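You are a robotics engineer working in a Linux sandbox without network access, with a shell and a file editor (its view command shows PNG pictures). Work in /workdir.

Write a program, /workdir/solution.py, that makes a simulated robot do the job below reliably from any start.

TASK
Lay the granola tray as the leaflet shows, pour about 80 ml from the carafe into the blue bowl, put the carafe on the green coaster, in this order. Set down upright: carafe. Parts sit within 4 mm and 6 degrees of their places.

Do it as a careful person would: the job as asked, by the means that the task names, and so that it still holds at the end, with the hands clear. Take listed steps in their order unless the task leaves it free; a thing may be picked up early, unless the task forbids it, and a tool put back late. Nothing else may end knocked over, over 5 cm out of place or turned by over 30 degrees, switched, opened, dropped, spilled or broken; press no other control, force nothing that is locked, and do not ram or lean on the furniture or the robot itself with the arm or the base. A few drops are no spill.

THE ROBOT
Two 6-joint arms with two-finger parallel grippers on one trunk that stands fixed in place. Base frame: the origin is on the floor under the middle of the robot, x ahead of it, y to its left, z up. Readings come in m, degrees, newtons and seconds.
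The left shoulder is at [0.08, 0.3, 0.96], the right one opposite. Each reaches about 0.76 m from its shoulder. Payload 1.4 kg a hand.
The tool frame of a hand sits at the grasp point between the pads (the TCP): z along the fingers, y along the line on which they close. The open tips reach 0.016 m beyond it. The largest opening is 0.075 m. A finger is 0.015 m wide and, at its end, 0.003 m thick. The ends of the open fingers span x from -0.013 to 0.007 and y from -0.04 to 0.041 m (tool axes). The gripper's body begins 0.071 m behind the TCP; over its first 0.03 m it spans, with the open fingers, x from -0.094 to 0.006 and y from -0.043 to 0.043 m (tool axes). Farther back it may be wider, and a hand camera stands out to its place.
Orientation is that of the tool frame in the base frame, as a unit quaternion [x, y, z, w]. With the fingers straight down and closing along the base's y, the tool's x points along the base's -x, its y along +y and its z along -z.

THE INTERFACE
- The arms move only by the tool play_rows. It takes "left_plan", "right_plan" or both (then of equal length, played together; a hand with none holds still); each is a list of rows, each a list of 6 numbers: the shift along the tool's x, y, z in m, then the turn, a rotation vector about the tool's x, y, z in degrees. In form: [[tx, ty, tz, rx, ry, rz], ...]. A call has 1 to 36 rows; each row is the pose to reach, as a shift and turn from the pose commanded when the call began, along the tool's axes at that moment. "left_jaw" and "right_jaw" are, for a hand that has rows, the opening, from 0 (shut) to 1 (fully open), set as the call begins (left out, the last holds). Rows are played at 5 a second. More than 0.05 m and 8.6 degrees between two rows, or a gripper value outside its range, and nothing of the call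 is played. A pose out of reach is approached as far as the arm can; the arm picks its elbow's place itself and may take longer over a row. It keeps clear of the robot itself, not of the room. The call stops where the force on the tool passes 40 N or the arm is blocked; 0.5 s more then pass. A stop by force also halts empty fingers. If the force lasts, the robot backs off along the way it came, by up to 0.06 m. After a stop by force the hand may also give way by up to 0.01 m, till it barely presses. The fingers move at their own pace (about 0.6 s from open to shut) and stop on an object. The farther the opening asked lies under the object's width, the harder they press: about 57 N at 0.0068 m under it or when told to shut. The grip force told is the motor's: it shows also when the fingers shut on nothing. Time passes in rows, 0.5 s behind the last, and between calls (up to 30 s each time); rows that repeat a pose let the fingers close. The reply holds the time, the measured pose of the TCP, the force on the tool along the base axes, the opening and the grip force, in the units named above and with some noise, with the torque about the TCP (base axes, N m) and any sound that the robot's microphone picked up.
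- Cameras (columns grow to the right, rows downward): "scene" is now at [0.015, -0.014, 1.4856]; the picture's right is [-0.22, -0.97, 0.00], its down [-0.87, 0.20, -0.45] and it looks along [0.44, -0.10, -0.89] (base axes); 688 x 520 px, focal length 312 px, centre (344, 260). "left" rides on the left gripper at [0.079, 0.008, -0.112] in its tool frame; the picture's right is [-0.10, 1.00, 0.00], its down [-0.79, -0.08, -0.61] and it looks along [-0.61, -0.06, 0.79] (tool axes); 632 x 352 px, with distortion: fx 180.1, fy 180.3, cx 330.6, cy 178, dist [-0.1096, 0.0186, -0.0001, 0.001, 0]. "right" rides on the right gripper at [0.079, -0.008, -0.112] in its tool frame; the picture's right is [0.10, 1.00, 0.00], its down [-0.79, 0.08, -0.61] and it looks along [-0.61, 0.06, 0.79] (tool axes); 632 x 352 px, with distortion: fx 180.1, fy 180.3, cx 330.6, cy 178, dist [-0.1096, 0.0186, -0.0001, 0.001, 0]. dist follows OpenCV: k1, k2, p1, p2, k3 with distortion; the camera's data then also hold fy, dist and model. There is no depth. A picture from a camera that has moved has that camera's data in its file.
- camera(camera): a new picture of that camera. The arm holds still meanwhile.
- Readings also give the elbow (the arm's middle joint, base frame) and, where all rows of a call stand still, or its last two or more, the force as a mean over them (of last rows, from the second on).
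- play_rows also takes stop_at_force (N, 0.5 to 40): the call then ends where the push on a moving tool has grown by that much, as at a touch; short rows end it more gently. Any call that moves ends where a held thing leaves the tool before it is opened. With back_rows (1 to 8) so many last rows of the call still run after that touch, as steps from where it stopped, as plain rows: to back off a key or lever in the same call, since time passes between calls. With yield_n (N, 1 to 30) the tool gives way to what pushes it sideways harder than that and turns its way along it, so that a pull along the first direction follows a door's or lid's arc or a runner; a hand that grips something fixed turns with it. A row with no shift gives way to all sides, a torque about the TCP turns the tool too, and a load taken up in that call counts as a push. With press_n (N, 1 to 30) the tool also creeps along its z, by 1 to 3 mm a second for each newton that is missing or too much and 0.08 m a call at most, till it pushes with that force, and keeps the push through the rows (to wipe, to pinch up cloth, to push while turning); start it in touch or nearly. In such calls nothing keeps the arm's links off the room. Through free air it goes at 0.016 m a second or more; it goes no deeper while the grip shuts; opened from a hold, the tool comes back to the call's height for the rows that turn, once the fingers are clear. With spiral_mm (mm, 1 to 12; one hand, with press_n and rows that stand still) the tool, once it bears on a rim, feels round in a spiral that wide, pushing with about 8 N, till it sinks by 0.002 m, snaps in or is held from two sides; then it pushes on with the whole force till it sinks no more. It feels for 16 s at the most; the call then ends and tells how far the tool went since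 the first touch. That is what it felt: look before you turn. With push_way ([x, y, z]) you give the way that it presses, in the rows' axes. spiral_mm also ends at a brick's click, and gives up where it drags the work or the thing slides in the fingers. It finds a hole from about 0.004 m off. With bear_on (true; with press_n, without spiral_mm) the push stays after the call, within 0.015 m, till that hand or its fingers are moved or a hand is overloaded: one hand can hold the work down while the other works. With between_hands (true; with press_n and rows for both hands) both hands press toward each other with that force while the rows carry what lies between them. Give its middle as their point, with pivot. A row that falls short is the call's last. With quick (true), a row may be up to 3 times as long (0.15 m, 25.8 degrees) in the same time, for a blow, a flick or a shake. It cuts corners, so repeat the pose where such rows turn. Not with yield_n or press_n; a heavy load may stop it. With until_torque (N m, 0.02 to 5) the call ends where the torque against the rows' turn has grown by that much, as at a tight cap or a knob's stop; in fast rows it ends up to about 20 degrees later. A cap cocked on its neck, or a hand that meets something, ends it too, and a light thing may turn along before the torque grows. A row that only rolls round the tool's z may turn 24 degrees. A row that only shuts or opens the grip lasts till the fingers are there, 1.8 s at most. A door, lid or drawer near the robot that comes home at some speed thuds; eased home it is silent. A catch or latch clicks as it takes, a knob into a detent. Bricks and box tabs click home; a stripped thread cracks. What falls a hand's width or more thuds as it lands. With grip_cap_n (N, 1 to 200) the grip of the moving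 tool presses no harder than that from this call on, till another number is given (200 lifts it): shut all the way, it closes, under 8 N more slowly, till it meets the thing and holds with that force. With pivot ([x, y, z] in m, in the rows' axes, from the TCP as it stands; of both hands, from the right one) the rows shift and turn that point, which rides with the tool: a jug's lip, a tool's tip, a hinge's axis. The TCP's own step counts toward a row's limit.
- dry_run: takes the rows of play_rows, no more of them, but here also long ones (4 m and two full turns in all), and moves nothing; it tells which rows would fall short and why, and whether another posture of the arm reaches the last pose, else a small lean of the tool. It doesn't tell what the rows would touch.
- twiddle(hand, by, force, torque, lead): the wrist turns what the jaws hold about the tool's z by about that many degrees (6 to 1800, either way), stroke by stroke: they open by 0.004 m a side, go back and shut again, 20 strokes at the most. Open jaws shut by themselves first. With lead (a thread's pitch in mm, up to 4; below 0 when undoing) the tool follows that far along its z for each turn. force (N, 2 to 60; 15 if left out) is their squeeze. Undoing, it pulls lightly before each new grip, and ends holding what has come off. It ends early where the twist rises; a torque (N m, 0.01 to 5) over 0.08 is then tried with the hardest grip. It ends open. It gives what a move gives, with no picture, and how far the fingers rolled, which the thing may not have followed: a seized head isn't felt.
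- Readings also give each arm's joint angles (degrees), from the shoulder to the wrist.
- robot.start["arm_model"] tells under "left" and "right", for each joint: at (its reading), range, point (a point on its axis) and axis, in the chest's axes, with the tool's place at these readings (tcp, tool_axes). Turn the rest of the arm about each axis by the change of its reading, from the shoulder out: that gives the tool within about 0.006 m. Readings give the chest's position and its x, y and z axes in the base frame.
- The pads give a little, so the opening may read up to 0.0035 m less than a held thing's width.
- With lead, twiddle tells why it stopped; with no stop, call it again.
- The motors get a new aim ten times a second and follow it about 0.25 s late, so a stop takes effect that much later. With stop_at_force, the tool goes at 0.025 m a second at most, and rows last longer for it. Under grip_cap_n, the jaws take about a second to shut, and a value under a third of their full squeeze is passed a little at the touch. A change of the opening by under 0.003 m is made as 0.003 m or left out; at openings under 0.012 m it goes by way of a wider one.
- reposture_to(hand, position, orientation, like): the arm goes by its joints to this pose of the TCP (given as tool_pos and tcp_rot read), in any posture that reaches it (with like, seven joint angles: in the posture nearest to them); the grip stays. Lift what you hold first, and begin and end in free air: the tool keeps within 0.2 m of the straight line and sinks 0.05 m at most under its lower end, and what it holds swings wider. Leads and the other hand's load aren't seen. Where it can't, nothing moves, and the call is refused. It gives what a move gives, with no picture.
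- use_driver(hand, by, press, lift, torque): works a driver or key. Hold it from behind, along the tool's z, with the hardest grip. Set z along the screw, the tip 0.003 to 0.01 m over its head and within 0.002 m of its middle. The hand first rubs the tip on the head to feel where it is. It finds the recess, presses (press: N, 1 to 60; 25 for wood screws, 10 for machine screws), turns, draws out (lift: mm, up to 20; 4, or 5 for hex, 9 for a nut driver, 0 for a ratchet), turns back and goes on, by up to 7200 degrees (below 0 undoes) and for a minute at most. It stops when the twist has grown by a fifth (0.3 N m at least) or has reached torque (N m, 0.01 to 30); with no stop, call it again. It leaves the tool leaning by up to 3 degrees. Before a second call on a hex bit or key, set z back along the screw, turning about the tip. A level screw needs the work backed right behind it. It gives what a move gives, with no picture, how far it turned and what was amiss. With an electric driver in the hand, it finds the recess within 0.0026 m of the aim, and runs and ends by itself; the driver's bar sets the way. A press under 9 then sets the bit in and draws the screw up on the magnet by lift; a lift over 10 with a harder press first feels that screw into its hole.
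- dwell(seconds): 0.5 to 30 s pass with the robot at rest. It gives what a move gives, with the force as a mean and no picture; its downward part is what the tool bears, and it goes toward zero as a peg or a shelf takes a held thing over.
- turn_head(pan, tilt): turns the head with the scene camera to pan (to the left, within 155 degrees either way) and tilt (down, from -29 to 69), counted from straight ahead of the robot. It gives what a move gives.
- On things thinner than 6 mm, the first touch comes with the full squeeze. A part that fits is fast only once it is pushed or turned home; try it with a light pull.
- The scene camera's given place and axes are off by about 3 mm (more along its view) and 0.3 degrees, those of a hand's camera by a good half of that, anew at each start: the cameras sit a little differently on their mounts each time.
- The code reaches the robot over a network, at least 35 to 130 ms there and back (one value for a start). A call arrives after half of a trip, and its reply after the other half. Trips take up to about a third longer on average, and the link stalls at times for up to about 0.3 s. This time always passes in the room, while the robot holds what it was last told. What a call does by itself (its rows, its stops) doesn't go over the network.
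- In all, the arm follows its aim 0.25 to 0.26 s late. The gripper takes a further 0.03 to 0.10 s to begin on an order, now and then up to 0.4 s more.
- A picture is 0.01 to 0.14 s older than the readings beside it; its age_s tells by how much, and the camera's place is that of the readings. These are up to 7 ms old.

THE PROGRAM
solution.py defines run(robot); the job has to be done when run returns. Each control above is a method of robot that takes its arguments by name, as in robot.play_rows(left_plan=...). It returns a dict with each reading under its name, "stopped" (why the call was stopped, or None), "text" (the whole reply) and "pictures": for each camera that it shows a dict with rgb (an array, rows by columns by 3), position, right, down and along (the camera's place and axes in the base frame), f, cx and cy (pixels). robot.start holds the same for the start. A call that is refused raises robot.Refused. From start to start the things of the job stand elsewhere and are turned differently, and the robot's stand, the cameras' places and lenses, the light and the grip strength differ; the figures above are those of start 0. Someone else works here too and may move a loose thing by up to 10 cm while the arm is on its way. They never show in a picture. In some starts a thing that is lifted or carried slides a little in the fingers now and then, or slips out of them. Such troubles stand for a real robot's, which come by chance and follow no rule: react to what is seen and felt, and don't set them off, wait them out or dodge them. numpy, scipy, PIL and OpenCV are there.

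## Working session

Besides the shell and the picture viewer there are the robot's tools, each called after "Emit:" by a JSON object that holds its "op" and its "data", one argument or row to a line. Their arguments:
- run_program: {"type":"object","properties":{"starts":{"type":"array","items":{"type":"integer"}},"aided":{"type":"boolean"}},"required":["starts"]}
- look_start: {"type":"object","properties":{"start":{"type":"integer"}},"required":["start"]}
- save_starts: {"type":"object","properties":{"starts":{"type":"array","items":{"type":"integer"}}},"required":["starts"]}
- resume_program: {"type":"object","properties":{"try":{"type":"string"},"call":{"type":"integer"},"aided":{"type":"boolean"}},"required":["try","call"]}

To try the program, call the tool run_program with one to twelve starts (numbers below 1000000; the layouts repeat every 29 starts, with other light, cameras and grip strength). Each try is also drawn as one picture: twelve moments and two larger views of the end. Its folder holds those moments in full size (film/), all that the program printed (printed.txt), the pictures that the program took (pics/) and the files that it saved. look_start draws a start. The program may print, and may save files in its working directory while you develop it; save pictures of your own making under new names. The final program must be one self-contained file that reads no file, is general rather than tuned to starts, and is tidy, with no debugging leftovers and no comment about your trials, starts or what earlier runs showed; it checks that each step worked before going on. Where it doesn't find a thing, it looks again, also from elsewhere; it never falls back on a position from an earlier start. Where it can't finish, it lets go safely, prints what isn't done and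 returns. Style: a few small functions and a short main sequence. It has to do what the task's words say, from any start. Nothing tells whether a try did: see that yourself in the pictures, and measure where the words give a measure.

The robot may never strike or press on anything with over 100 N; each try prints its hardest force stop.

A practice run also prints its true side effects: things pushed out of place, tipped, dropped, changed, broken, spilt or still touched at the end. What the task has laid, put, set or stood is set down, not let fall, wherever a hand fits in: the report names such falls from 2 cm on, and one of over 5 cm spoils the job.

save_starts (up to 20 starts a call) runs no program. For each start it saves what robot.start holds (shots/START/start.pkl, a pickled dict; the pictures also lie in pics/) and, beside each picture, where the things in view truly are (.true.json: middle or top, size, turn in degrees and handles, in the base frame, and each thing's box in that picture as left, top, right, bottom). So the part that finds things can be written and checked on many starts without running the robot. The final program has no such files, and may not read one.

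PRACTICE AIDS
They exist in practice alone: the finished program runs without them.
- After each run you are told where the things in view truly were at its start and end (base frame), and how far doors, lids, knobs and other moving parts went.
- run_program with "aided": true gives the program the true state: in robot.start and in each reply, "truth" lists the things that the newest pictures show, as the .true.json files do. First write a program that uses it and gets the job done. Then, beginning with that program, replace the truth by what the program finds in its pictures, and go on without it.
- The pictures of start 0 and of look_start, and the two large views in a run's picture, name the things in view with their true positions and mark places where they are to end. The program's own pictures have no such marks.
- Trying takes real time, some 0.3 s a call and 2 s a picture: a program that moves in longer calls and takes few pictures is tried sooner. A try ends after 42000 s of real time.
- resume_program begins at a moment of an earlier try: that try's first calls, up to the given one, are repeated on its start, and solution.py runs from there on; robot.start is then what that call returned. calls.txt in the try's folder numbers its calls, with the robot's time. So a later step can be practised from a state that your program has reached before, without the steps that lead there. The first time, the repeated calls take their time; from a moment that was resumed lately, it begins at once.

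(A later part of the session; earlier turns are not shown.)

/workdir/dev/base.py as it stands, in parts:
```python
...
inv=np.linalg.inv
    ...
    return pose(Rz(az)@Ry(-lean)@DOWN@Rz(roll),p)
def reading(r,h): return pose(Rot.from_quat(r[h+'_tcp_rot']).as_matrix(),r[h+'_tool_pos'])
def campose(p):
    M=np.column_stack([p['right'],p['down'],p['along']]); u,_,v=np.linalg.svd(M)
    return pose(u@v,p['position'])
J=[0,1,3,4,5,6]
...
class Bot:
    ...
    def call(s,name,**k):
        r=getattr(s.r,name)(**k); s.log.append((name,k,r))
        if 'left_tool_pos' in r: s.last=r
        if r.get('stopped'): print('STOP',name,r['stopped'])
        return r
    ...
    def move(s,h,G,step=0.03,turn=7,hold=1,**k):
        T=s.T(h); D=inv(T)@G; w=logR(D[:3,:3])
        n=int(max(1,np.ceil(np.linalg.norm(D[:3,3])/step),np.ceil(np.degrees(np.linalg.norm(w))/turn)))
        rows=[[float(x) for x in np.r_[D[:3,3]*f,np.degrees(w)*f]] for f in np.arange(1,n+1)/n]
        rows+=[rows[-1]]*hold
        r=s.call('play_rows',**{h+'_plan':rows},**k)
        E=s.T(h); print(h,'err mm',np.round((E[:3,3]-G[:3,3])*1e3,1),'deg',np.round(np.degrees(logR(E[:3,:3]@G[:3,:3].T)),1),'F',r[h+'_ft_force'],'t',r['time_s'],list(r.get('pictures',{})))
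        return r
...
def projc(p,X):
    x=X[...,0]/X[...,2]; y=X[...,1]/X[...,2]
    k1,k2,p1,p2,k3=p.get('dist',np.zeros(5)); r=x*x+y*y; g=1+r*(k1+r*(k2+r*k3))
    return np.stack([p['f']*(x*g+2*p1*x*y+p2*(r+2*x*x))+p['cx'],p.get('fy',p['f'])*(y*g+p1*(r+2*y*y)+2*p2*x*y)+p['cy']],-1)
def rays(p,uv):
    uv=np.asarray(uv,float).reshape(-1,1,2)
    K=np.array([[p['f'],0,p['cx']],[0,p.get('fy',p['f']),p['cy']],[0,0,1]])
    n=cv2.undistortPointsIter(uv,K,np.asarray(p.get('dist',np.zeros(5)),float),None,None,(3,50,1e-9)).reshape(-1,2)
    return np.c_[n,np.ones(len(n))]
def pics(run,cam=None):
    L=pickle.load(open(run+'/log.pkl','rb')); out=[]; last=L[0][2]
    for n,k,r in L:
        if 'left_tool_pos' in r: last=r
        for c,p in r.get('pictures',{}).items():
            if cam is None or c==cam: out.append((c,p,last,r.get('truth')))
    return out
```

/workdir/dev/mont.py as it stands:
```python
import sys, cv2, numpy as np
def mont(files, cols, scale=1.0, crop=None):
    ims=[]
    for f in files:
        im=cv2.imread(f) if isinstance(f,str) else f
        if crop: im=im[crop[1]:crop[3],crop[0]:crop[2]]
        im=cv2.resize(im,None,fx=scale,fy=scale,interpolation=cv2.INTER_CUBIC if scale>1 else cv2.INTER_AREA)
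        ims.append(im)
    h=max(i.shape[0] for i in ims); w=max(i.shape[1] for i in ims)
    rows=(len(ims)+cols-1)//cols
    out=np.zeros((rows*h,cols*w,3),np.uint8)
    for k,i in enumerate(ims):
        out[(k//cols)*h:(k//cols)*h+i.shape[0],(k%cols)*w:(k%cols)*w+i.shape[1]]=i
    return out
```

View /workdir/dev/a.png

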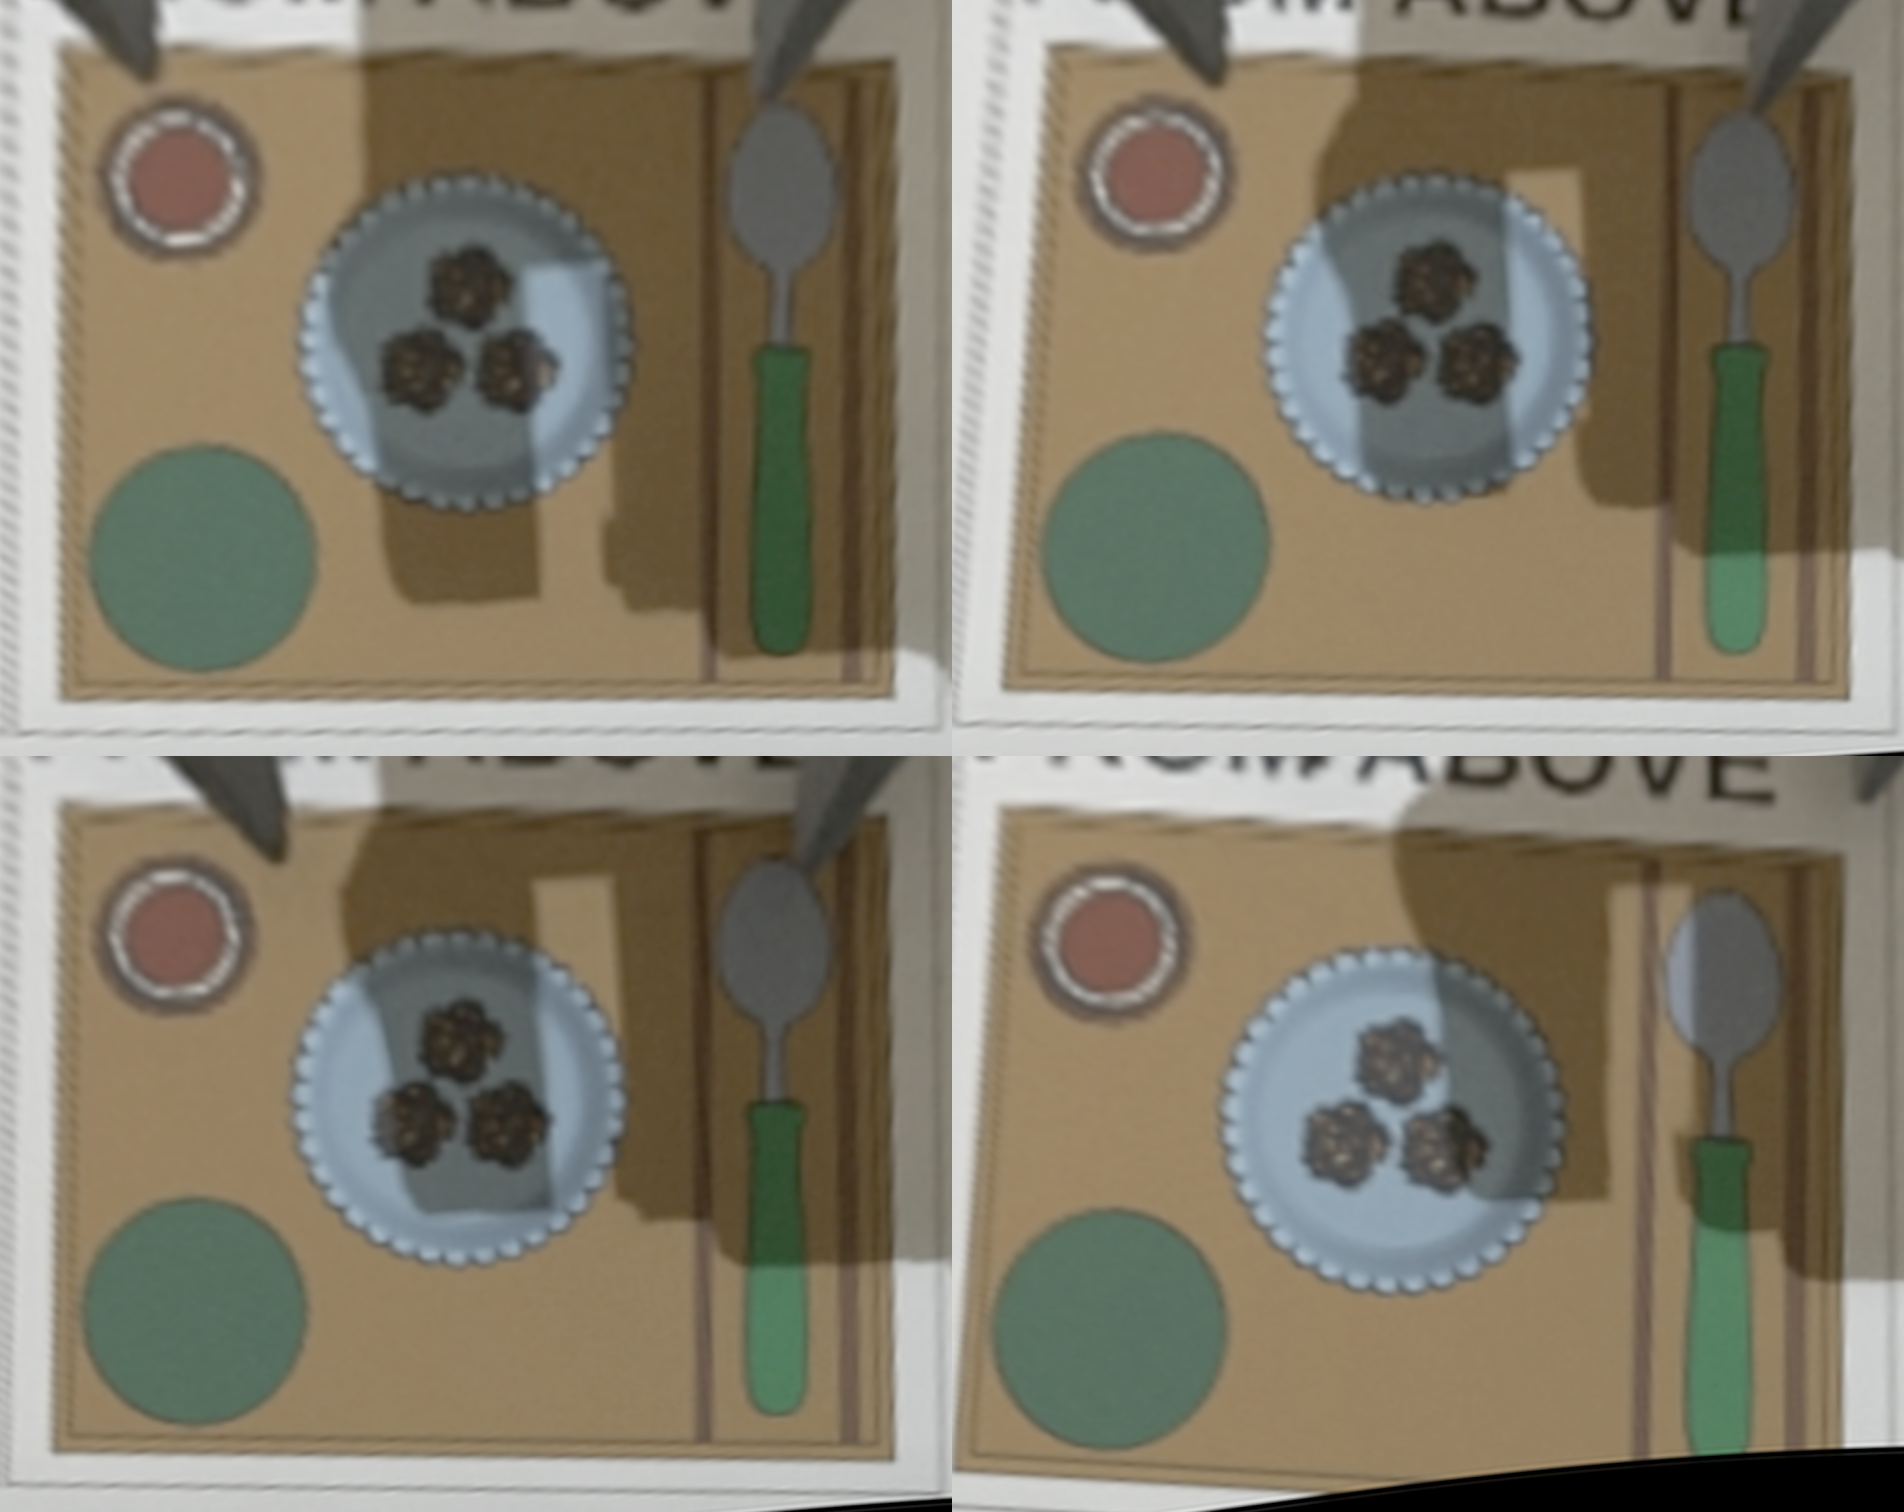

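```bash
cd /workdir; cat > dev/leaf.py <<'E'
import sys; sys.path.insert(0,'/workdir/dev')
from base import *
from scipy.optimize import least_squares
from scipy.ndimage import map_coordinates, gaussian_filter1d
P=[x[1] for x in pics('runs/005_start7','right')][2:]
def un(c): return [(631-u,351-v) for u,v in c]
S=4
gx,gy=np.meshgrid((np.arange(340*S)+.5)/S-170,135-(np.arange(270*S)+.5)/S)
corn={0:[(241,191),(370,198),(379,323),(208,298)],1:[(854-632,189),(997-632,195),(1005-632,336),(820-632,308)],2:[(1484-1264,185),(1629-1264,194),(1634-1264,338),(1441-1264,307)],4:[(833-632,552-352),(978-632,557-352),(979-632,706-352),(782-632,680-352)]}
outs=[]
def samp(p,H,x=gx,y=gy):
    q=np.stack([x,y,np.ones_like(x)],-1)@H.T
    uv=projc(p,q).astype(np.float32)
    return cv2.remap(p['rgb'].astype(np.float32),uv[...,0],uv[...,1],cv2.INTER_LANCZOS4)
CO=np.array([(-150,115),(150,115),(150,-115),(-150,-115)],float)
for i,c in corn.items():
    H=cv2.findHomography(CO,rays(P[i],un(c))[:,:2])[0]
    for it in range(5):
        lines=[]
        for k in range(4):
            a,b=CO[k],CO[(k+1)%4]; d=(b-a)/np.linalg.norm(b-a); n=np.array([-d[1],d[0]])
            w=16 if it<1 else 5
            t=np.linspace(.04,.96,120); s=np.arange(-w,w+.01,.1)
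            X=a+t[:,None,None]*(b-a)+s[None,:,None]*n
            im=samp(P[i],H,X[...,0],X[...,1])
            v=im[...,2]; g=np.gradient(gaussian_filter1d(v,5,axis=1),axis=1); e=s[g.argmax(1)]
            ok=v.min(1)>1
            f=least_squares(lambda z:(z[0]+z[1]*t-e)[ok],[0,0],loss='cauchy',f_scale=.5).x
            lines.append(np.cross(np.r_[a+f[0]*n,1],np.r_[b+(f[0]+f[1])*n,1]))
        c2=np.array([np.cross(lines[k-1],lines[k]) for k in range(4)]); c2=c2[:,:2]/c2[:,2:]
        H=H@cv2.findHomography(CO,c2)[0]
    print(np.round(c2-CO,2).ravel())
    outs.append(samp(P[i],H))
o=np.mean(outs[:3],0)
im=(255*(o[...,::-1].clip(0,255)/200).clip(0,1)**0.7).astype(np.uint8)
cv2.imwrite('dev/leaflet_top.png',im)
pickle.dump(outs,open('dev/leaf.pkl','wb'))
im=im.copy()
for x in range(-150,151,10):
    for y in range(-110,111,10):
        cv2.circle(im,(int((x+170)*S),int((135-y)*S)),2 if x%50==0 and y%50==0 else 1,(0,0,255) if x%50==0 and y%50==0 else (255,255,0),-1)
cv2.imwrite('dev/a.png',im)
from scipy import ndimage as ni
for o in outs:
    l=np.log(o.clip(1)+3); rb=l[...,0]-l[...,2]; gr=l[...,1]-l[...,0]
    def st(m,seed):
        lab,n=ni.label(m); k=lab[int((135-seed[1])*S),int((seed[0]+170)*S)]; m=ni.binary_fill_holes(lab==k)
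        return 'c(%.1f,%.1f) x[%.1f,%.1f] y[%.1f,%.1f] r%.1f'%(gx[m].mean(),gy[m].mean(),gx[m].min(),gx[m].max(),gy[m].min(),gy[m].max(),np.sqrt(m.sum()/np.pi)/S)
    print('coaster',st(gr>0.08,(-100,-65)),'| handle',st(gr>0.3,(110,-50)),'| syrup',st(gr<-0.4,(-108,70)))
    bl=ni.binary_fill_holes(ni.gaussian_filter(gr,2)>-0.05); print('bowl',st(bl,(-5,-30)))
    cl=ni.binary_opening(ni.gaussian_filter(gr,3)<-0.03,iterations=6)|(o.mean(2)<35)
    for sd in [(-3,32),(-20,2),(14,2)]: print('   ',st(ni.binary_fill_holes(cl&(np.hypot(gx-sd[0],gy-sd[1])<17)),sd))
E
python3 dev/leaf.py
```

```text
[-0.   -0.03  0.02  0.09 -0.    0.   -0.01 -0.02]
[ 0.02  0.   -0.   -0.05  0.   -0.   -0.    0.01]
[ 0.   -0.    0.02 -0.01 -0.01 -0.01  0.01  0.  ]
[-0.02 -0.06 -0.01  0.02  0.01 -0.15 -0.    0.03]
coaster c(-99.9,-64.9) x[-138.6,-61.6] y[-103.6,-26.1] r38.7 | handle c(107.5,-45.3) x[97.6,117.4] y[-97.1,11.4] r24.1 | syrup c(-107.8,67.1) x[-123.4,-92.4] y[51.6,83.1] r15.5
bowl c(-6.6,11.6) x[-66.4,52.4] y[-47.1,70.6] r58.9
    c(-5.7,31.6) x[-19.9,10.1] y[15.9,46.4] r14.5
    c(-22.6,2.3) x[-36.9,-6.9] y[-13.6,17.1] r14.6
    c(9.2,2.0) x[-2.9,23.1] y[-13.1,16.9] r13.3
coaster c(-99.4,-64.8) x[-138.6,-60.4] y[-103.6,-25.6] r39.0 | handle c(107.9,-45.8) x[97.9,118.1] y[-97.6,10.6] r24.3 | syrup c(-107.2,67.9) x[-123.1,-91.4] y[52.1,83.6] r15.8
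bowl c(-5.6,11.8) x[-65.9,54.1] y[-47.6,70.6] r59.4
    c(-5.0,31.6) x[-19.4,11.1] y[15.6,47.1] r14.8
    c(-20.6,2.6) x[-33.4,-5.9] y[-13.6,18.6] r14.2
    c(11.1,2.2) x[-2.6,25.6] y[-13.1,17.4] r14.4
coaster c(-99.5,-64.9) x[-138.6,-60.9] y[-103.9,-25.9] r38.9 | handle c(107.8,-45.7) x[97.6,118.1] y[-97.9,10.9] r24.6 | syrup c(-107.5,67.7) x[-123.4,-91.6] y[51.9,83.6] r15.9
bowl c(-5.8,11.5) x[-66.1,54.4] y[-48.1,70.6] r59.5
    c(-5.1,31.5) x[-19.9,11.4] y[15.4,47.1] r15.0
    c(-20.1,2.4) x[-33.9,-5.9] y[-13.9,18.6] r14.0
    c(11.4,2.2) x[-2.9,26.4] y[-13.9,18.1] r14.9
coaster c(-99.6,-65.0) x[-138.6,-60.9] y[-103.9,-26.1] r38.9 | handle c(107.8,-44.8) x[97.4,118.1] y[-95.4,10.6] r24.5 | syrup c(-107.4,67.4) x[-123.9,-91.4] y[51.1,83.9] r16.0
bowl c(-6.4,11.7) x[-66.1,53.4] y[-47.9,71.6] r59.4
    c(-5.8,32.0) x[-15.6,7.9] y[23.9,40.4] r8.3
    c(-22.8,1.8) x[-32.9,-8.9] y[-8.9,11.1] r9.1
    c(14.3,3.5) x[0.6,27.6] y[-9.1,17.6] r12.1
```

View /workdir/dev/a.png

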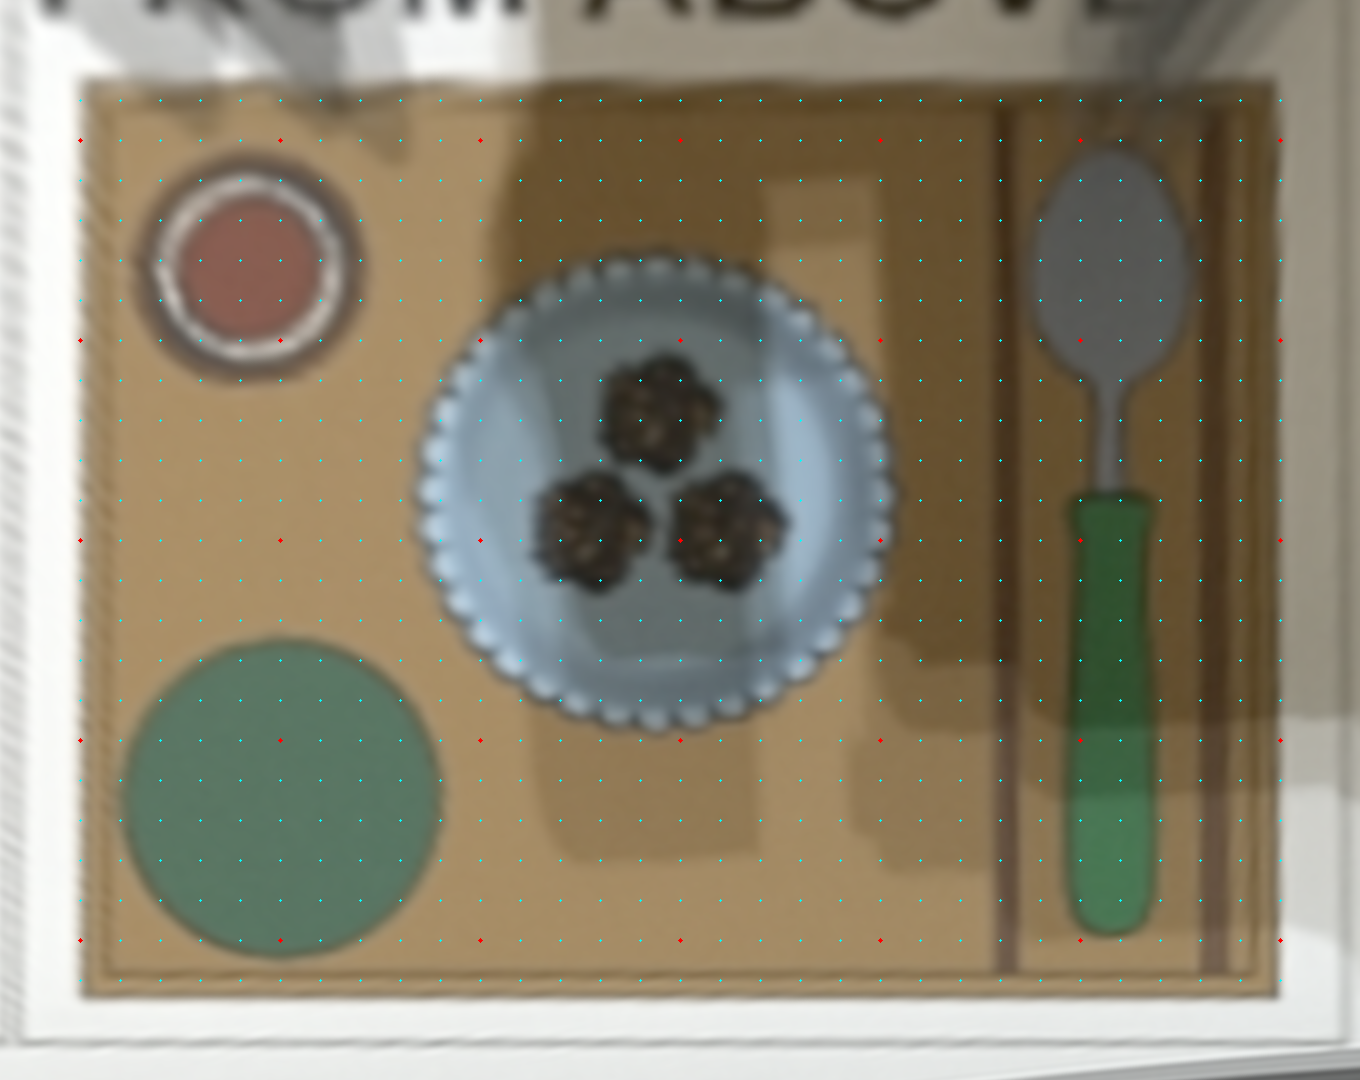

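```bash
cd /workdir; cat > dev/kin.py <<'E'
import pickle, numpy as np, cv2
from scipy.spatial.transform import Rotation
from numpy.linalg import inv, norm

def spin(axis, angle):
    """Poses that turn by angle (radians, any shape) about a coordinate axis."""
    c, s = np.cos(angle), np.sin(angle)
    T = np.zeros(np.shape(angle) + (4, 4))
    i, j = (axis + 1) % 3, (axis + 2) % 3
    T[..., axis, axis] = T[..., 3, 3] = 1
    T[..., i, i], T[..., i, j], T[..., j, i], T[..., j, j] = c, -s, s, c
    return T
def shift(x=0.0, y=0.0, z=0.0):
    p = np.stack(np.broadcast_arrays(x, y, z), -1)
    T = np.tile(np.eye(4), p.shape[:-1] + (1, 1))
    T[..., :3, 3] = p
    return T
def pose(R,p):
    T=np.eye(4); T[:3,:3]=R; T[:3,3]=p; return T
def as_pose(v): return pose(Rotation.from_rotvec(v[3:6]).as_matrix(), v[:3])
def as_vec(T): return np.r_[T[:3,3], Rotation.from_matrix(T[:3,:3]).as_rotvec()]
rad=np.radians; deg=np.degrees
X,Y,Z=0,1,2
UPPER,FORE,CRANK,WRIST,HAND,SIDE=0.264,0.2522,rad(13.76),0.0739,0.1665,0.0437
def links(base,q):
    a,s,e,p,w,r=np.moveaxis(np.asarray(q),-1,0)
    F=[shift(*base)@spin(Z,a)]
    F.append(F[-1]@shift(0.02)@spin(Y,s))
    F.append(F[-1]@shift(z=UPPER)@spin(Y,e-CRANK))
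    F.append(F[-1]@shift(z=FORE)@spin(Y,p+CRANK))
    F.append(F[-1]@shift(z=WRIST)@spin(X,w))
    F.append(F[-1]@spin(Z,r))
    F.append(F[-1]@shift(SIDE,0,HAND))
    return F
def fk(base,q): return links(base,q)[-1]
def ik(base,T):
    W=(T@[-SIDE,0,-HAND,1])[...,:3]-base
    a=np.arctan2(W[...,1],W[...,0])
    R=spin(Z,-a)@T
    w=-np.arcsin(np.clip(R[...,1,2],-1,1)); pitch=np.arctan2(R[...,0,2],R[...,2,2])%(2*np.pi)
    r=np.arctan2(R[...,1,0],R[...,1,1])
    u=np.hypot(W[...,0],W[...,1])-0.02-WRIST*np.sin(pitch); v=W[...,2]-WRIST*np.cos(pitch)
    bend=np.arccos(np.clip((u*u+v*v-UPPER**2-FORE**2)/(2*UPPER*FORE),-1,1))
    s=np.arctan2(u,v)-np.arctan2(FORE*np.sin(bend),UPPER+FORE*np.cos(bend))
    return np.stack([a,s,bend+CRANK,pitch-s-bend-CRANK,w,r],-1)
LOW=rad([-100,-30,28,-84,-84,-114]); HIGH=rad([100,112,160,84,84,114])
def slack(q): return np.minimum(q-LOW,HIGH-q).min(-1)
def reading(r,h): return pose(Rotation.from_quat(r[h+'_tcp_rot']).as_matrix(),r[h+'_tool_pos'])
def campose(p):
    return pose(Rotation.from_matrix(np.column_stack([p['right'],p['down'],p['along']])).as_matrix(),p['position'])
def tool(p,az=0,lean=0,roll=0):
    return shift(*p)@spin(Z,rad(az))@spin(Y,rad(180-lean))@spin(Z,rad(roll))
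BASE={'left':np.array([0.06,0.3,0.96]),'right':np.array([0.06,-0.3,0.96])}
BAND=rad([0.33,1.45,1.0,1.05,0.7,0.62])
class Arm:
    def __init__(s,bot,h):
        s.bot=bot; s.h=h; s.base=BASE[h]; s.aim=s.T(); s.bias=np.zeros(6); s.way=np.zeros(6)
    def T(s): return reading(s.bot.last,s.h)
    def q(s): return ik(s.base,s.T())
    def send(s,aims,**k):
        poses=fk(s.base,np.array(aims))
        for i in range(0,len(poses),36):
            rows=[as_vec(inv(s.aim)@P) for P in poses[i:i+36]]
            rows=[[float(x) for x in np.r_[r[:3],deg(r[3:])]] for r in rows]
            r=s.bot.call('play_rows',**{s.h+'_plan':rows},**k)
            s.aim=poses[i:i+36][-1]
            if r['stopped']: s.aim=s.T(); return False
        return True
    def follow(s,path,hold=1,**k):
        q0=s.q(); at=q0; cur=ik(s.base,s.aim); aims=[]; off=cur-q0
        for q in path:
            step=q-at; moving=np.abs(step)>rad(0.08)
            off=np.where(moving,np.sign(step)*BAND+s.bias,off); s.way=np.where(moving,np.sign(step),s.way)
            at=np.where(moving,q,at); aims.append(at+off)
        ok=s.send(aims+[aims[-1]]*hold,**k)
        return ok
    def go(s,G,step=0.03,turn=5,joint=False,**k):
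        T=s.T(); D=as_vec(inv(T)@G)
        if joint:
            a,b=s.q(),ik(s.base,G); f=np.linspace(0,1,41)[:,None]; P=fk(s.base,a+(b-a)*f)
            V=np.array([as_vec(inv(P[i])@P[i+1]) for i in range(40)])
            n=int(np.ceil(40*max(norm(V[:,:3],axis=1).max()/step,deg(norm(V[:,3:],axis=1).max())/turn)))
            path=a+(b-a)*(np.arange(1,n+1)/n)[:,None]
        else:
            n=int(max(1,np.ceil(norm(D[:3])/step),np.ceil(deg(norm(D[3:]))/turn)))
            path=[ik(s.base,T@as_pose(D*f)) for f in np.arange(1,n+1)/n]
        s.follow(path,**k); s.report(G)
    def report(s,G):
        E=s.T(); print(s.h,'mm',np.round((E[:3,3]-G[:3,3])*1e3,1),'qerr',np.round(deg(s.q()-ik(s.base,G)),2),'way',s.way)
class Bot:
    def __init__(s,robot):
        s.r=robot; s.last=robot.start; s.log=[('start',None,robot.start)]
        s.arm={h:Arm(s,h) for h in ('left','right')}
    def call(s,name,**k):
        r=getattr(s.r,name)(**k); s.log.append((name,k,r))
        if 'left_tool_pos' in r: s.last=r
        if r.get('stopped'): print('STOP',name,r['stopped'])
        return r
    def cam(s,c): return s.call('camera',camera=c)
    def save(s,f='log.pkl'): pickle.dump(s.log,open(f,'wb'))
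E
python3 - <<'E'
import sys; sys.path.insert(0,'/workdir/dev')
from kin import *
np.set_printoptions(precision=2,suppress=True)
for run in ['004_start0','005_start7']:
  L=pickle.load(open(f'/workdir/runs/{run}/log.pkl','rb'))
  for n,k,r in L[::7]:
    if 'left_tool_pos' in r:
        for h in BASE:
            q=ik(BASE[h],reading(r,h)); j=np.array(r[h+'_joint angles'])[[0,1,3,4,5,6]]-[0,0,0,0,90,0]
            print(h,deg(q),np.abs(deg(q))-np.abs(j),np.abs(fk(BASE[h],q)-reading(r,h)).max()<1e-9)
E
cat > solution.py <<'E'
import sys,os; sys.path.insert(0,'/workdir/dev')
from kin import *
def run(robot):
    b=Bot(robot); rng=np.random.default_rng(int(robot.start['pictures']['scene']['f']*10))
    tr=[t for t in robot.start['truth'] if 'bamboo' in t['name']][0]; c=np.array(tr['centre'])
    try:
        for h,sg in (('left',1),('right',-1)):
            A=b.arm[h]; T=A.T(); A.go(shift(z=0.06)@T); A.go(tool([0.3,sg*0.58,0.95],sg*50,10),joint=True)
        b.call('turn_head',pan=0,tilt=58); b.cam('scene')
        for h,sg in (('left',1),('right',-1)):
            A=b.arm[h]; n=0; A.go(tool([0.4,sg*0.15,0.95],-sg*20,15),joint=True)
            while n<22:
                p=np.r_[c[:2]+rng.uniform(-0.12,0.12,2),rng.uniform(0.82,0.92)]
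                az=deg(np.arctan2(*(p-A.base)[1::-1]))+rng.uniform(-70,70)
                G=tool(p,az,rng.uniform(0,45),rng.uniform(-110,110))
                q=ik(A.base,G); C=G@[0.079,0,-0.112,1]
                if slack(q)<0 or C[2]<0.86 or C[0]>c[0]+0.14: continue
                P=fk(A.base,A.q()+(q-A.q())*np.linspace(0,1,20)[:,None]); K=P@[0.079,0,-0.112,1]
                if P[:,2,3].min()<0.815 or K[:,2].min()<0.85 or max(K[:,0].max(),P[:,0,3].max())>c[0]+0.15: continue
                A.go(G,joint=True); A.go(G); b.cam(h); n+=1
                if n%6==0: b.cam('scene')
            A.go(shift(z=0.05)@A.T()); A.go(tool([0.4,sg*0.15,0.97],-sg*20,15),joint=True); A.go(tool([0.3,sg*0.58,0.95],sg*50,10),joint=True)
    finally: b.save()
E
```

```text
left [-0.05 26.56 93.95 59.26 -0.23  0.86] [ 0.05 -0.14  0.25 -0.14  0.03  0.06] True
right [-42.15  26.96  93.08  59.18   0.37 -41.35] [ 0.05  0.06 -0.02 -0.02 -0.03 -0.05] True
left [ 0.27 26.66 93.93 59.07 -0.34  0.84] [ 0.07 -0.04  0.13 -0.03 -0.06 -0.06] True
right [-0.42 26.58 93.92 59.15  0.8  -0.65] [-0.08 -0.12  0.12 -0.05 -0.   -0.05] True
left [ 0.3  26.68 93.89 59.08 -0.34  0.87] [-0.   -0.02  0.09 -0.02 -0.06 -0.03] True
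right [ 20.46  38.24 101.95 -16.72  16.88  10.15] [-0.04 -0.06  0.05  0.02 -0.12 -0.05] True
left [ 0.28 26.68 93.89 59.08 -0.34  0.86] [-0.02 -0.02  0.09 -0.02 -0.06 -0.04] True
right [ 22.55  37.02  95.54 -12.2   10.81   6.26] [ 0.05  0.02  0.04  0.    0.01 -0.04] True
left [ 0.28 26.68 93.89 59.08 -0.34  0.86] [-0.02 -0.02  0.09 -0.02 -0.06 -0.04] True
right [ 28.33  39.08  92.04 -13.18  10.31   4.89] [ 0.03 -0.02 -0.06 -0.12  0.11 -0.01] True
```

Emit:
{"op": "run_program", "data": {
  "starts": [2,4],
  "aided": true
}}

```text
start 2: the program crashed; ended at 22 s after 14 calls; force stops 0; side effects: none; picture: runs/006_start2/film.png
truly, at the start (base frame, m): blue bowl middle [0.553, 0.187, 0.768], turned -84.0 degrees; breakfast spoon middle [0.429, -0.445, 0.754], turned -105.0 degrees; syrup pot middle [0.558, -0.407, 0.766], turned 165.0 degrees; large granola cluster middle [0.407, 0.287, 0.755], turned -84.0 degrees; large granola cluster middle [0.395, 0.216, 0.755], turned -34.0 degrees; large granola cluster middle [0.422, 0.149, 0.755], turned 16.0 degrees; bamboo granola tray middle [0.482, -0.097, 0.75], turned -92.0 degrees; carafe middle [0.535, -0.551, 0.8], turned 165.0 degrees; green coaster top [0.421, 0.005, 0.752], turned 88.0 degrees; breakfast parts tray middle [0.489, 0.226, 0.745], turned -84.0 degrees; breakfast fittings tray middle [0.501, -0.464, 0.745], turned 165.0 degrees; breakfast leaflet middle [0.793, -0.165, 0.873], turned -86.0 degrees
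truly, at the end (base frame, m): blue bowl middle [0.553, 0.187, 0.768], turned -84.0 degrees; breakfast spoon middle [0.429, -0.445, 0.754], turned -105.0 degrees; syrup pot middle [0.558, -0.407, 0.766], turned 165.0 degrees; large granola cluster middle [0.395, 0.216, 0.755], turned -34.0 degrees; large granola cluster middle [0.422, 0.149, 0.755], turned 16.0 degrees; bamboo granola tray middle [0.482, -0.097, 0.75], turned -92.0 degrees; carafe middle [0.535, -0.551, 0.8], turned 165.0 degrees; green coaster top [0.421, 0.005, 0.752], turned 88.0 degrees; breakfast leaflet middle [0.793, -0.165, 0.873], turned -86.0 degrees; breakfast fittings tray middle [0.501, -0.464, 0.745], turned 165.0 degrees; breakfast parts tray middle [0.489, 0.226, 0.745], turned -84.0 degrees
left mm [-0.6 -0.1 -0.3] qerr [-0.    0.09 -0.02  0.16 -0.   -0.12] way [ 0. -1. -1.  1.  0.  0.]
left mm [-1.6  2.3 -1. ] qerr [ 0.32  0.07  0.13 -0.3  -0.19  0.09] way [ 1. -1.  1. -1.  1. -1.]
right mm [ 1.5 -0.1  4.2] qerr [ 0.03 -0.5  -0.37  0.07  0.11  0.03] way [ 0. -1. -1.  1.  0.  0.]
right mm [-2.9 -1.3 -2.7] qerr [-0.45  0.02  0.59 -0.41  0.08  0.05] way [-1. -1.  1. -1. -1.  1.]
left mm [-0.4 -2.5 -1.4] qerr [-0.32  0.19  0.06 -0.23  0.11 -0.11] way [-1. -1.  1. -1. -1. -1.]
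left mm [-1.5  0.9 -1. ] qerr [0.03 0.07 0.06 0.28 0.16 0.25] way [-1.  1. -1.  1. -1. -1.]
left mm [ 3.2 -2.3  1. ] qerr [ 0.05  0.65 -1.35  0.16  0.08 -0.17] way [-1.  1. -1. -1. -1. -1.]
left mm [ 3.  -2.5  1.7] qerr [ 0.2   0.55 -1.22 -0.07  0.57  0.12] way [-1.  1. -1. -1. -1. -1.]
left mm [ 1.4  0.2 -4.9] qerr [ 0.19  0.73 -0.39 -0.04  0.26  0.02] way [-1. -1.  1. -1. -1. -1.]
Traceback (most recent call last):
  File "solution.py", line 20, in run
    A.go(G,joint=True); A.go(G); b.cam(h); n+=1
    ~~~~^^^^^^^^^^^^^^
  File "/workdir/dev/kin.py", line 87, in go
    s.follow(path,**k); s.report(G)
    ~~~~~~~~^^^^^^^^^^
  File "/workdir/dev/kin.py", line 75, in follow
    ok=s.send(aims+[aims[-1]]*hold,**k)
  File "/workdir/dev/kin.py", line 65, in send
    r=s.bot.call('play_rows',**{s.h+'_plan':rows},**k)
  File "/workdir/dev/kin.py", line 95, in call
    r=getattr(s.r,name)(**k); s.log.append((name,k,r))
Refused: row 1 steps farther than a row can; nothing moved

start 4: the program ran to its end; ended at 278 s after 157 calls; force stops 0; side effects: none; picture: runs/006_start4/film.png
truly, at the start (base frame, m): blue bowl middle [0.566, 0.174, 0.768], turned -87.0 degrees; breakfast spoon middle [0.461, -0.534, 0.754], turned 1.0 degrees; syrup pot middle [0.388, -0.421, 0.766], turned -89.0 degrees; large granola cluster middle [0.425, 0.282, 0.755], turned -87.0 degrees; large granola cluster middle [0.409, 0.211, 0.755], turned -37.0 degrees; large granola cluster middle [0.433, 0.143, 0.755], turned 13.0 degrees; bamboo granola tray middle [0.458, -0.113, 0.75], turned -81.0 degrees; carafe middle [0.533, -0.402, 0.8], turned -89.0 degrees; green coaster top [0.378, -0.024, 0.752], turned 99.0 degrees; breakfast parts tray middle [0.504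, 0.216, 0.745], turned -87.0 degrees; breakfast fittings tray middle [0.459, -0.459, 0.745], turned -89.0 degrees; breakfast leaflet middle [0.776, -0.175, 0.873], turned -94.0 degrees
truly, at the end (base frame, m): blue bowl middle [0.566, 0.174, 0.768], turned -87.0 degrees; breakfast spoon middle [0.461, -0.534, 0.754], turned 1.0 degrees; syrup pot middle [0.388, -0.421, 0.766], turned -89.0 degrees; large granola cluster middle [0.425, 0.282, 0.755], turned -87.0 degrees; large granola cluster middle [0.409, 0.211, 0.755], turned -37.0 degrees; large granola cluster middle [0.433, 0.143, 0.755], turned 13.0 degrees; bamboo granola tray middle [0.458, -0.113, 0.75], turned -81.0 degrees; carafe middle [0.533, -0.402, 0.8], turned -89.0 degrees; green coaster top [0.378, -0.024, 0.752], turned 99.0 degrees; breakfast fittings tray middle [0.459, -0.459, 0.745], turned -89.0 degrees
y [ 1.  1. -1. -1. -1. -1.]
right mm [-2.4 -1.1 -4.3] qerr [-0.05  0.33  0.34 -0.05  0.19 -0.43] way [-1.  1.  1. -1. -1.  1.]
right mm [ 1.4 -0.5  1.4] qerr [-0.02 -0.21  0.05 -0.31  0.21  0.05] way [-1. -1. -1. -1. -1.  1.]
right mm [-1.4  1.2 -1.9] qerr [ 0.14  0.39 -0.28  0.45 -0.17  0.28] way [ 1.  1. -1.  1.  1. -1.]
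right mm [ 0.2 -1.5 -1.1] qerr [-0.21  0.22 -0.21  0.37 -0.12 -0.19] way [-1. -1.  1. -1.  1. -1.]
right mm [-2.2  2.  -2.8] qerr [ 0.13  0.31 -0.28  0.56 -0.58  0.69] way [ 1.  1. -1.  1.  1. -1.]
right mm [-1.7 -1.3 -3.3] qerr [-0.13  0.03  0.49 -0.1  -0.42  0.08] way [-1. -1.  1. -1.  1. -1.]
right mm [-3.  -2.2 -0.3] qerr [ 0.15  0.05  0.16  0.66  0.27 -0.27] way [-1. -1.  1.  1. -1.  1.]
right mm [-0.9  0.1 -0.3] qerr [ 0.18  0.12 -0.06  0.21  0.14 -0.13] way [-1. -1. -1. -1. -1.  1.]
right mm [-0.2 -1.2 -1.7] qerr [ 0.02  0.17 -0.04  0.15  0.41 -0.28] way [-1. -1.  1. -1. -1.  1.]
right mm [-0.2 -0.9 -1.5] qerr [-0.01  0.17 -0.01  0.1   0.27 -0.03] way [-1. -1.  1. -1. -1.  1.]
right mm [-3.1  1.9  0.1] qerr [ 0.21 -0.22 -0.04  0.48 -0.77 -0.11] way [ 1. -1.  1. -1.  1.  1.]
right mm [-2.2 -1.4 -4.4] qerr [ 0.02  0.24  0.5  -0.08 -0.17  0.09] way [-1.  1.  1. -1.  1.  1.]
right mm [ 0.7 -6.7 -3.2] qerr [-0.6   0.28  0.03  0.06  0.67  0.13] way [-1.  1. -1.  1. -1. -1.]
right mm [-1.4 -0.9 -0.7] qerr [-0.03  0.24 -0.38  0.74  0.22 -0.01] way [ 1. -1. -1.  1. -1. -1.]
right mm [-1.1  3.4 -1. ] qerr [ 0.11  0.26 -0.63  0.81 -0.96  0.14] way [ 1.  1.  1. -1.  1. -1.]
right mm [ 0.5 -0.1 -0.3] qerr [-0.18  0.14 -0.38  0.37 -0.54 -0.08] way [-1. -1.  1. -1.  1. -1.]
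right mm [-0.9 -1.5 -1.4] qerr [-0.06  0.09  0.09  0.28 -0.06  0.29] way [ 1. -1.  1.  1. -1. -1.]
right mm [-0.  -0.2 -0.2] qerr [-0.04  0.08 -0.12  0.25 -0.13 -0.26] way [ 1. -1. -1. -1. -1. -1.]
right mm [-0.8 -4.1 -1.9] qerr [-0.34  0.11  0.24  0.11  0.18 -0.43] way [-1.  1. -1.  1. -1.  1.]
right mm [ 0.5 -0.9  0.7] qerr [-0.16 -0.11  0.   -0.03 -0.15 -0.04] way [ 1. -1. -1. -1. -1.  1.]
right mm [-1.1  0.2 -0.6] qerr [ 0.21 -0.13  0.31 -0.17  0.3  -0.28] way [ 1.  1. -1. -1. -1.  1.]
right mm [-0.6 -1.9 -0.5] qerr [-0.09 -0.01  0.07  0.3   0.15 -0.12] way [-1.  1. -1.  1. -1.  1.]
right mm [1.9 0.5 1.6] qerr [-0.09  0.32 -0.9   0.45 -0.09 -0.06] way [-1. -1. -1.  1. -1.  1.]
right mm [-0.8 -1.   1. ] qerr [-0.29 -0.17 -0.    0.26 -0.47 -0.08] way [-1. -1.  1.  1.  1. -1.]
right mm [-2.1  0.  -4.1] qerr [-0.16  0.49  0.26  0.02  0.25  0.18] way [-1.  1. -1.  1. -1. -1.]
```

```bash
cd /workdir; cat > dev/util.py <<'E'
import sys; sys.path.insert(0,'/workdir/dev')
from kin import *
from base import proj,projc,rays,pics
from mont import mont
np.set_printoptions(precision=2,suppress=True,linewidth=200)
def truth_of(tr,name): return [t for t in tr if name in t['name']]
def tray_truth(tr):
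    t=truth_of(tr,'bamboo')[0]; return shift(t['centre'][0],t['centre'][1],0.74)@spin(Z,rad(t['yaw']))
def circ(c,r,z,n=60):
    a=np.linspace(0,2*np.pi,n,endpoint=False); return np.c_[c[0]+r*np.cos(a),c[1]+r*np.sin(a),np.full(n,z)]
def seg(a,b,n=30): return np.linspace(a,b,n)
def rect(hx,hy,z,n=30):
    c=[(-hx,-hy,z),(hx,-hy,z),(hx,hy,z),(-hx,hy,z)]; return np.vstack([seg(c[i],c[(i+1)%4],n) for i in range(4)])
def app(T,P): return np.asarray(P)@T[:3,:3].T+T[:3,3]
def big(p,s=3,gamma=0.7): return cv2.resize((255*(p['rgb'][...,::-1]/255.)**gamma).astype(np.uint8),None,fx=s,fy=s,interpolation=cv2.INTER_CUBIC)
def dots(im,uv,s=3,col=(0,0,255),r=1):
    for u,v in uv:
        if np.isfinite(u) and abs(u)<3000 and abs(v)<3000: cv2.circle(im,(int(round((u+.5)*s*16-8)),int(round((v+.5)*s*16-8))),int(r*16),col,-1,cv2.LINE_AA,4)
def draw(im,p,C,P,s=3,col=(0,0,255),r=1):
    Xc=app(inv(C),P); Xc=Xc[Xc[:,2]>0.3*np.hypot(Xc[:,0],Xc[:,1])]; dots(im,projc(p,Xc),s,col,r)
E
python3 - <<'E'
from sys import path; path.insert(0,'/workdir/dev')
from util import *
P=[x for x in pics('/workdir/runs/006_start4') if x[0]!='scene'][2:]
T=tray_truth(P[0][3]); ims=[]
M=np.vstack([rect(.15,.115,.02),circ((-.1,-.065),.04,.012),circ((-.006,.012),.045,.016),circ((-.108,.068),.026,.016)])
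for c,p,r,t in P[::5]:
    im=big(p,1); draw(im,p,campose(p),app(T,M),1,r=.7); ims.append(im)
    print(c,as_vec(inv(reading(r,c))@campose(p))*[1e3,1e3,1e3,57.3,57.3,57.3],p['f'],p['cx'],p['cy'],p['dist'])
cv2.imwrite('/workdir/dev/a.png',mont(ims,3,1))
E
```

```text
left [  79.68    7.8  -112.13  -28.61  -31.35   91.73] 180.1 330.6 178.0 [-0.11  0.02 -0.    0.    0.  ]
left [  79.36    7.79 -112.07  -28.48  -31.33   91.83] 180.1 330.6 178.0 [-0.11  0.02 -0.    0.    0.  ]
left [  79.28    7.46 -112.18  -28.51  -31.32   91.77] 180.1 330.6 178.0 [-0.11  0.02 -0.    0.    0.  ]
left [  78.61    7.91 -111.79  -28.34  -31.36   91.81] 180.1 330.6 178.0 [-0.11  0.02 -0.    0.    0.  ]
left [  78.97    7.29 -112.16  -28.36  -31.28   91.83] 180.1 330.6 178.0 [-0.11  0.02 -0.    0.    0.  ]
right [  79.     -8.27 -111.94  -30.65  -27.76   81.05] 180.1 330.6 178.0 [-0.11  0.02 -0.    0.    0.  ]
right [  78.53   -7.13 -111.94  -30.54  -27.61   81.  ] 180.1 330.6 178.0 [-0.11  0.02 -0.    0.    0.  ]
right [  78.44   -7.97 -111.69  -30.6   -27.71   81.1 ] 180.1 330.6 178.0 [-0.11  0.02 -0.    0.    0.  ]
right [  78.63   -7.55 -111.5   -30.63  -27.7    81.1 ] 180.1 330.6 178.0 [-0.11  0.02 -0.    0.    0.  ]
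```

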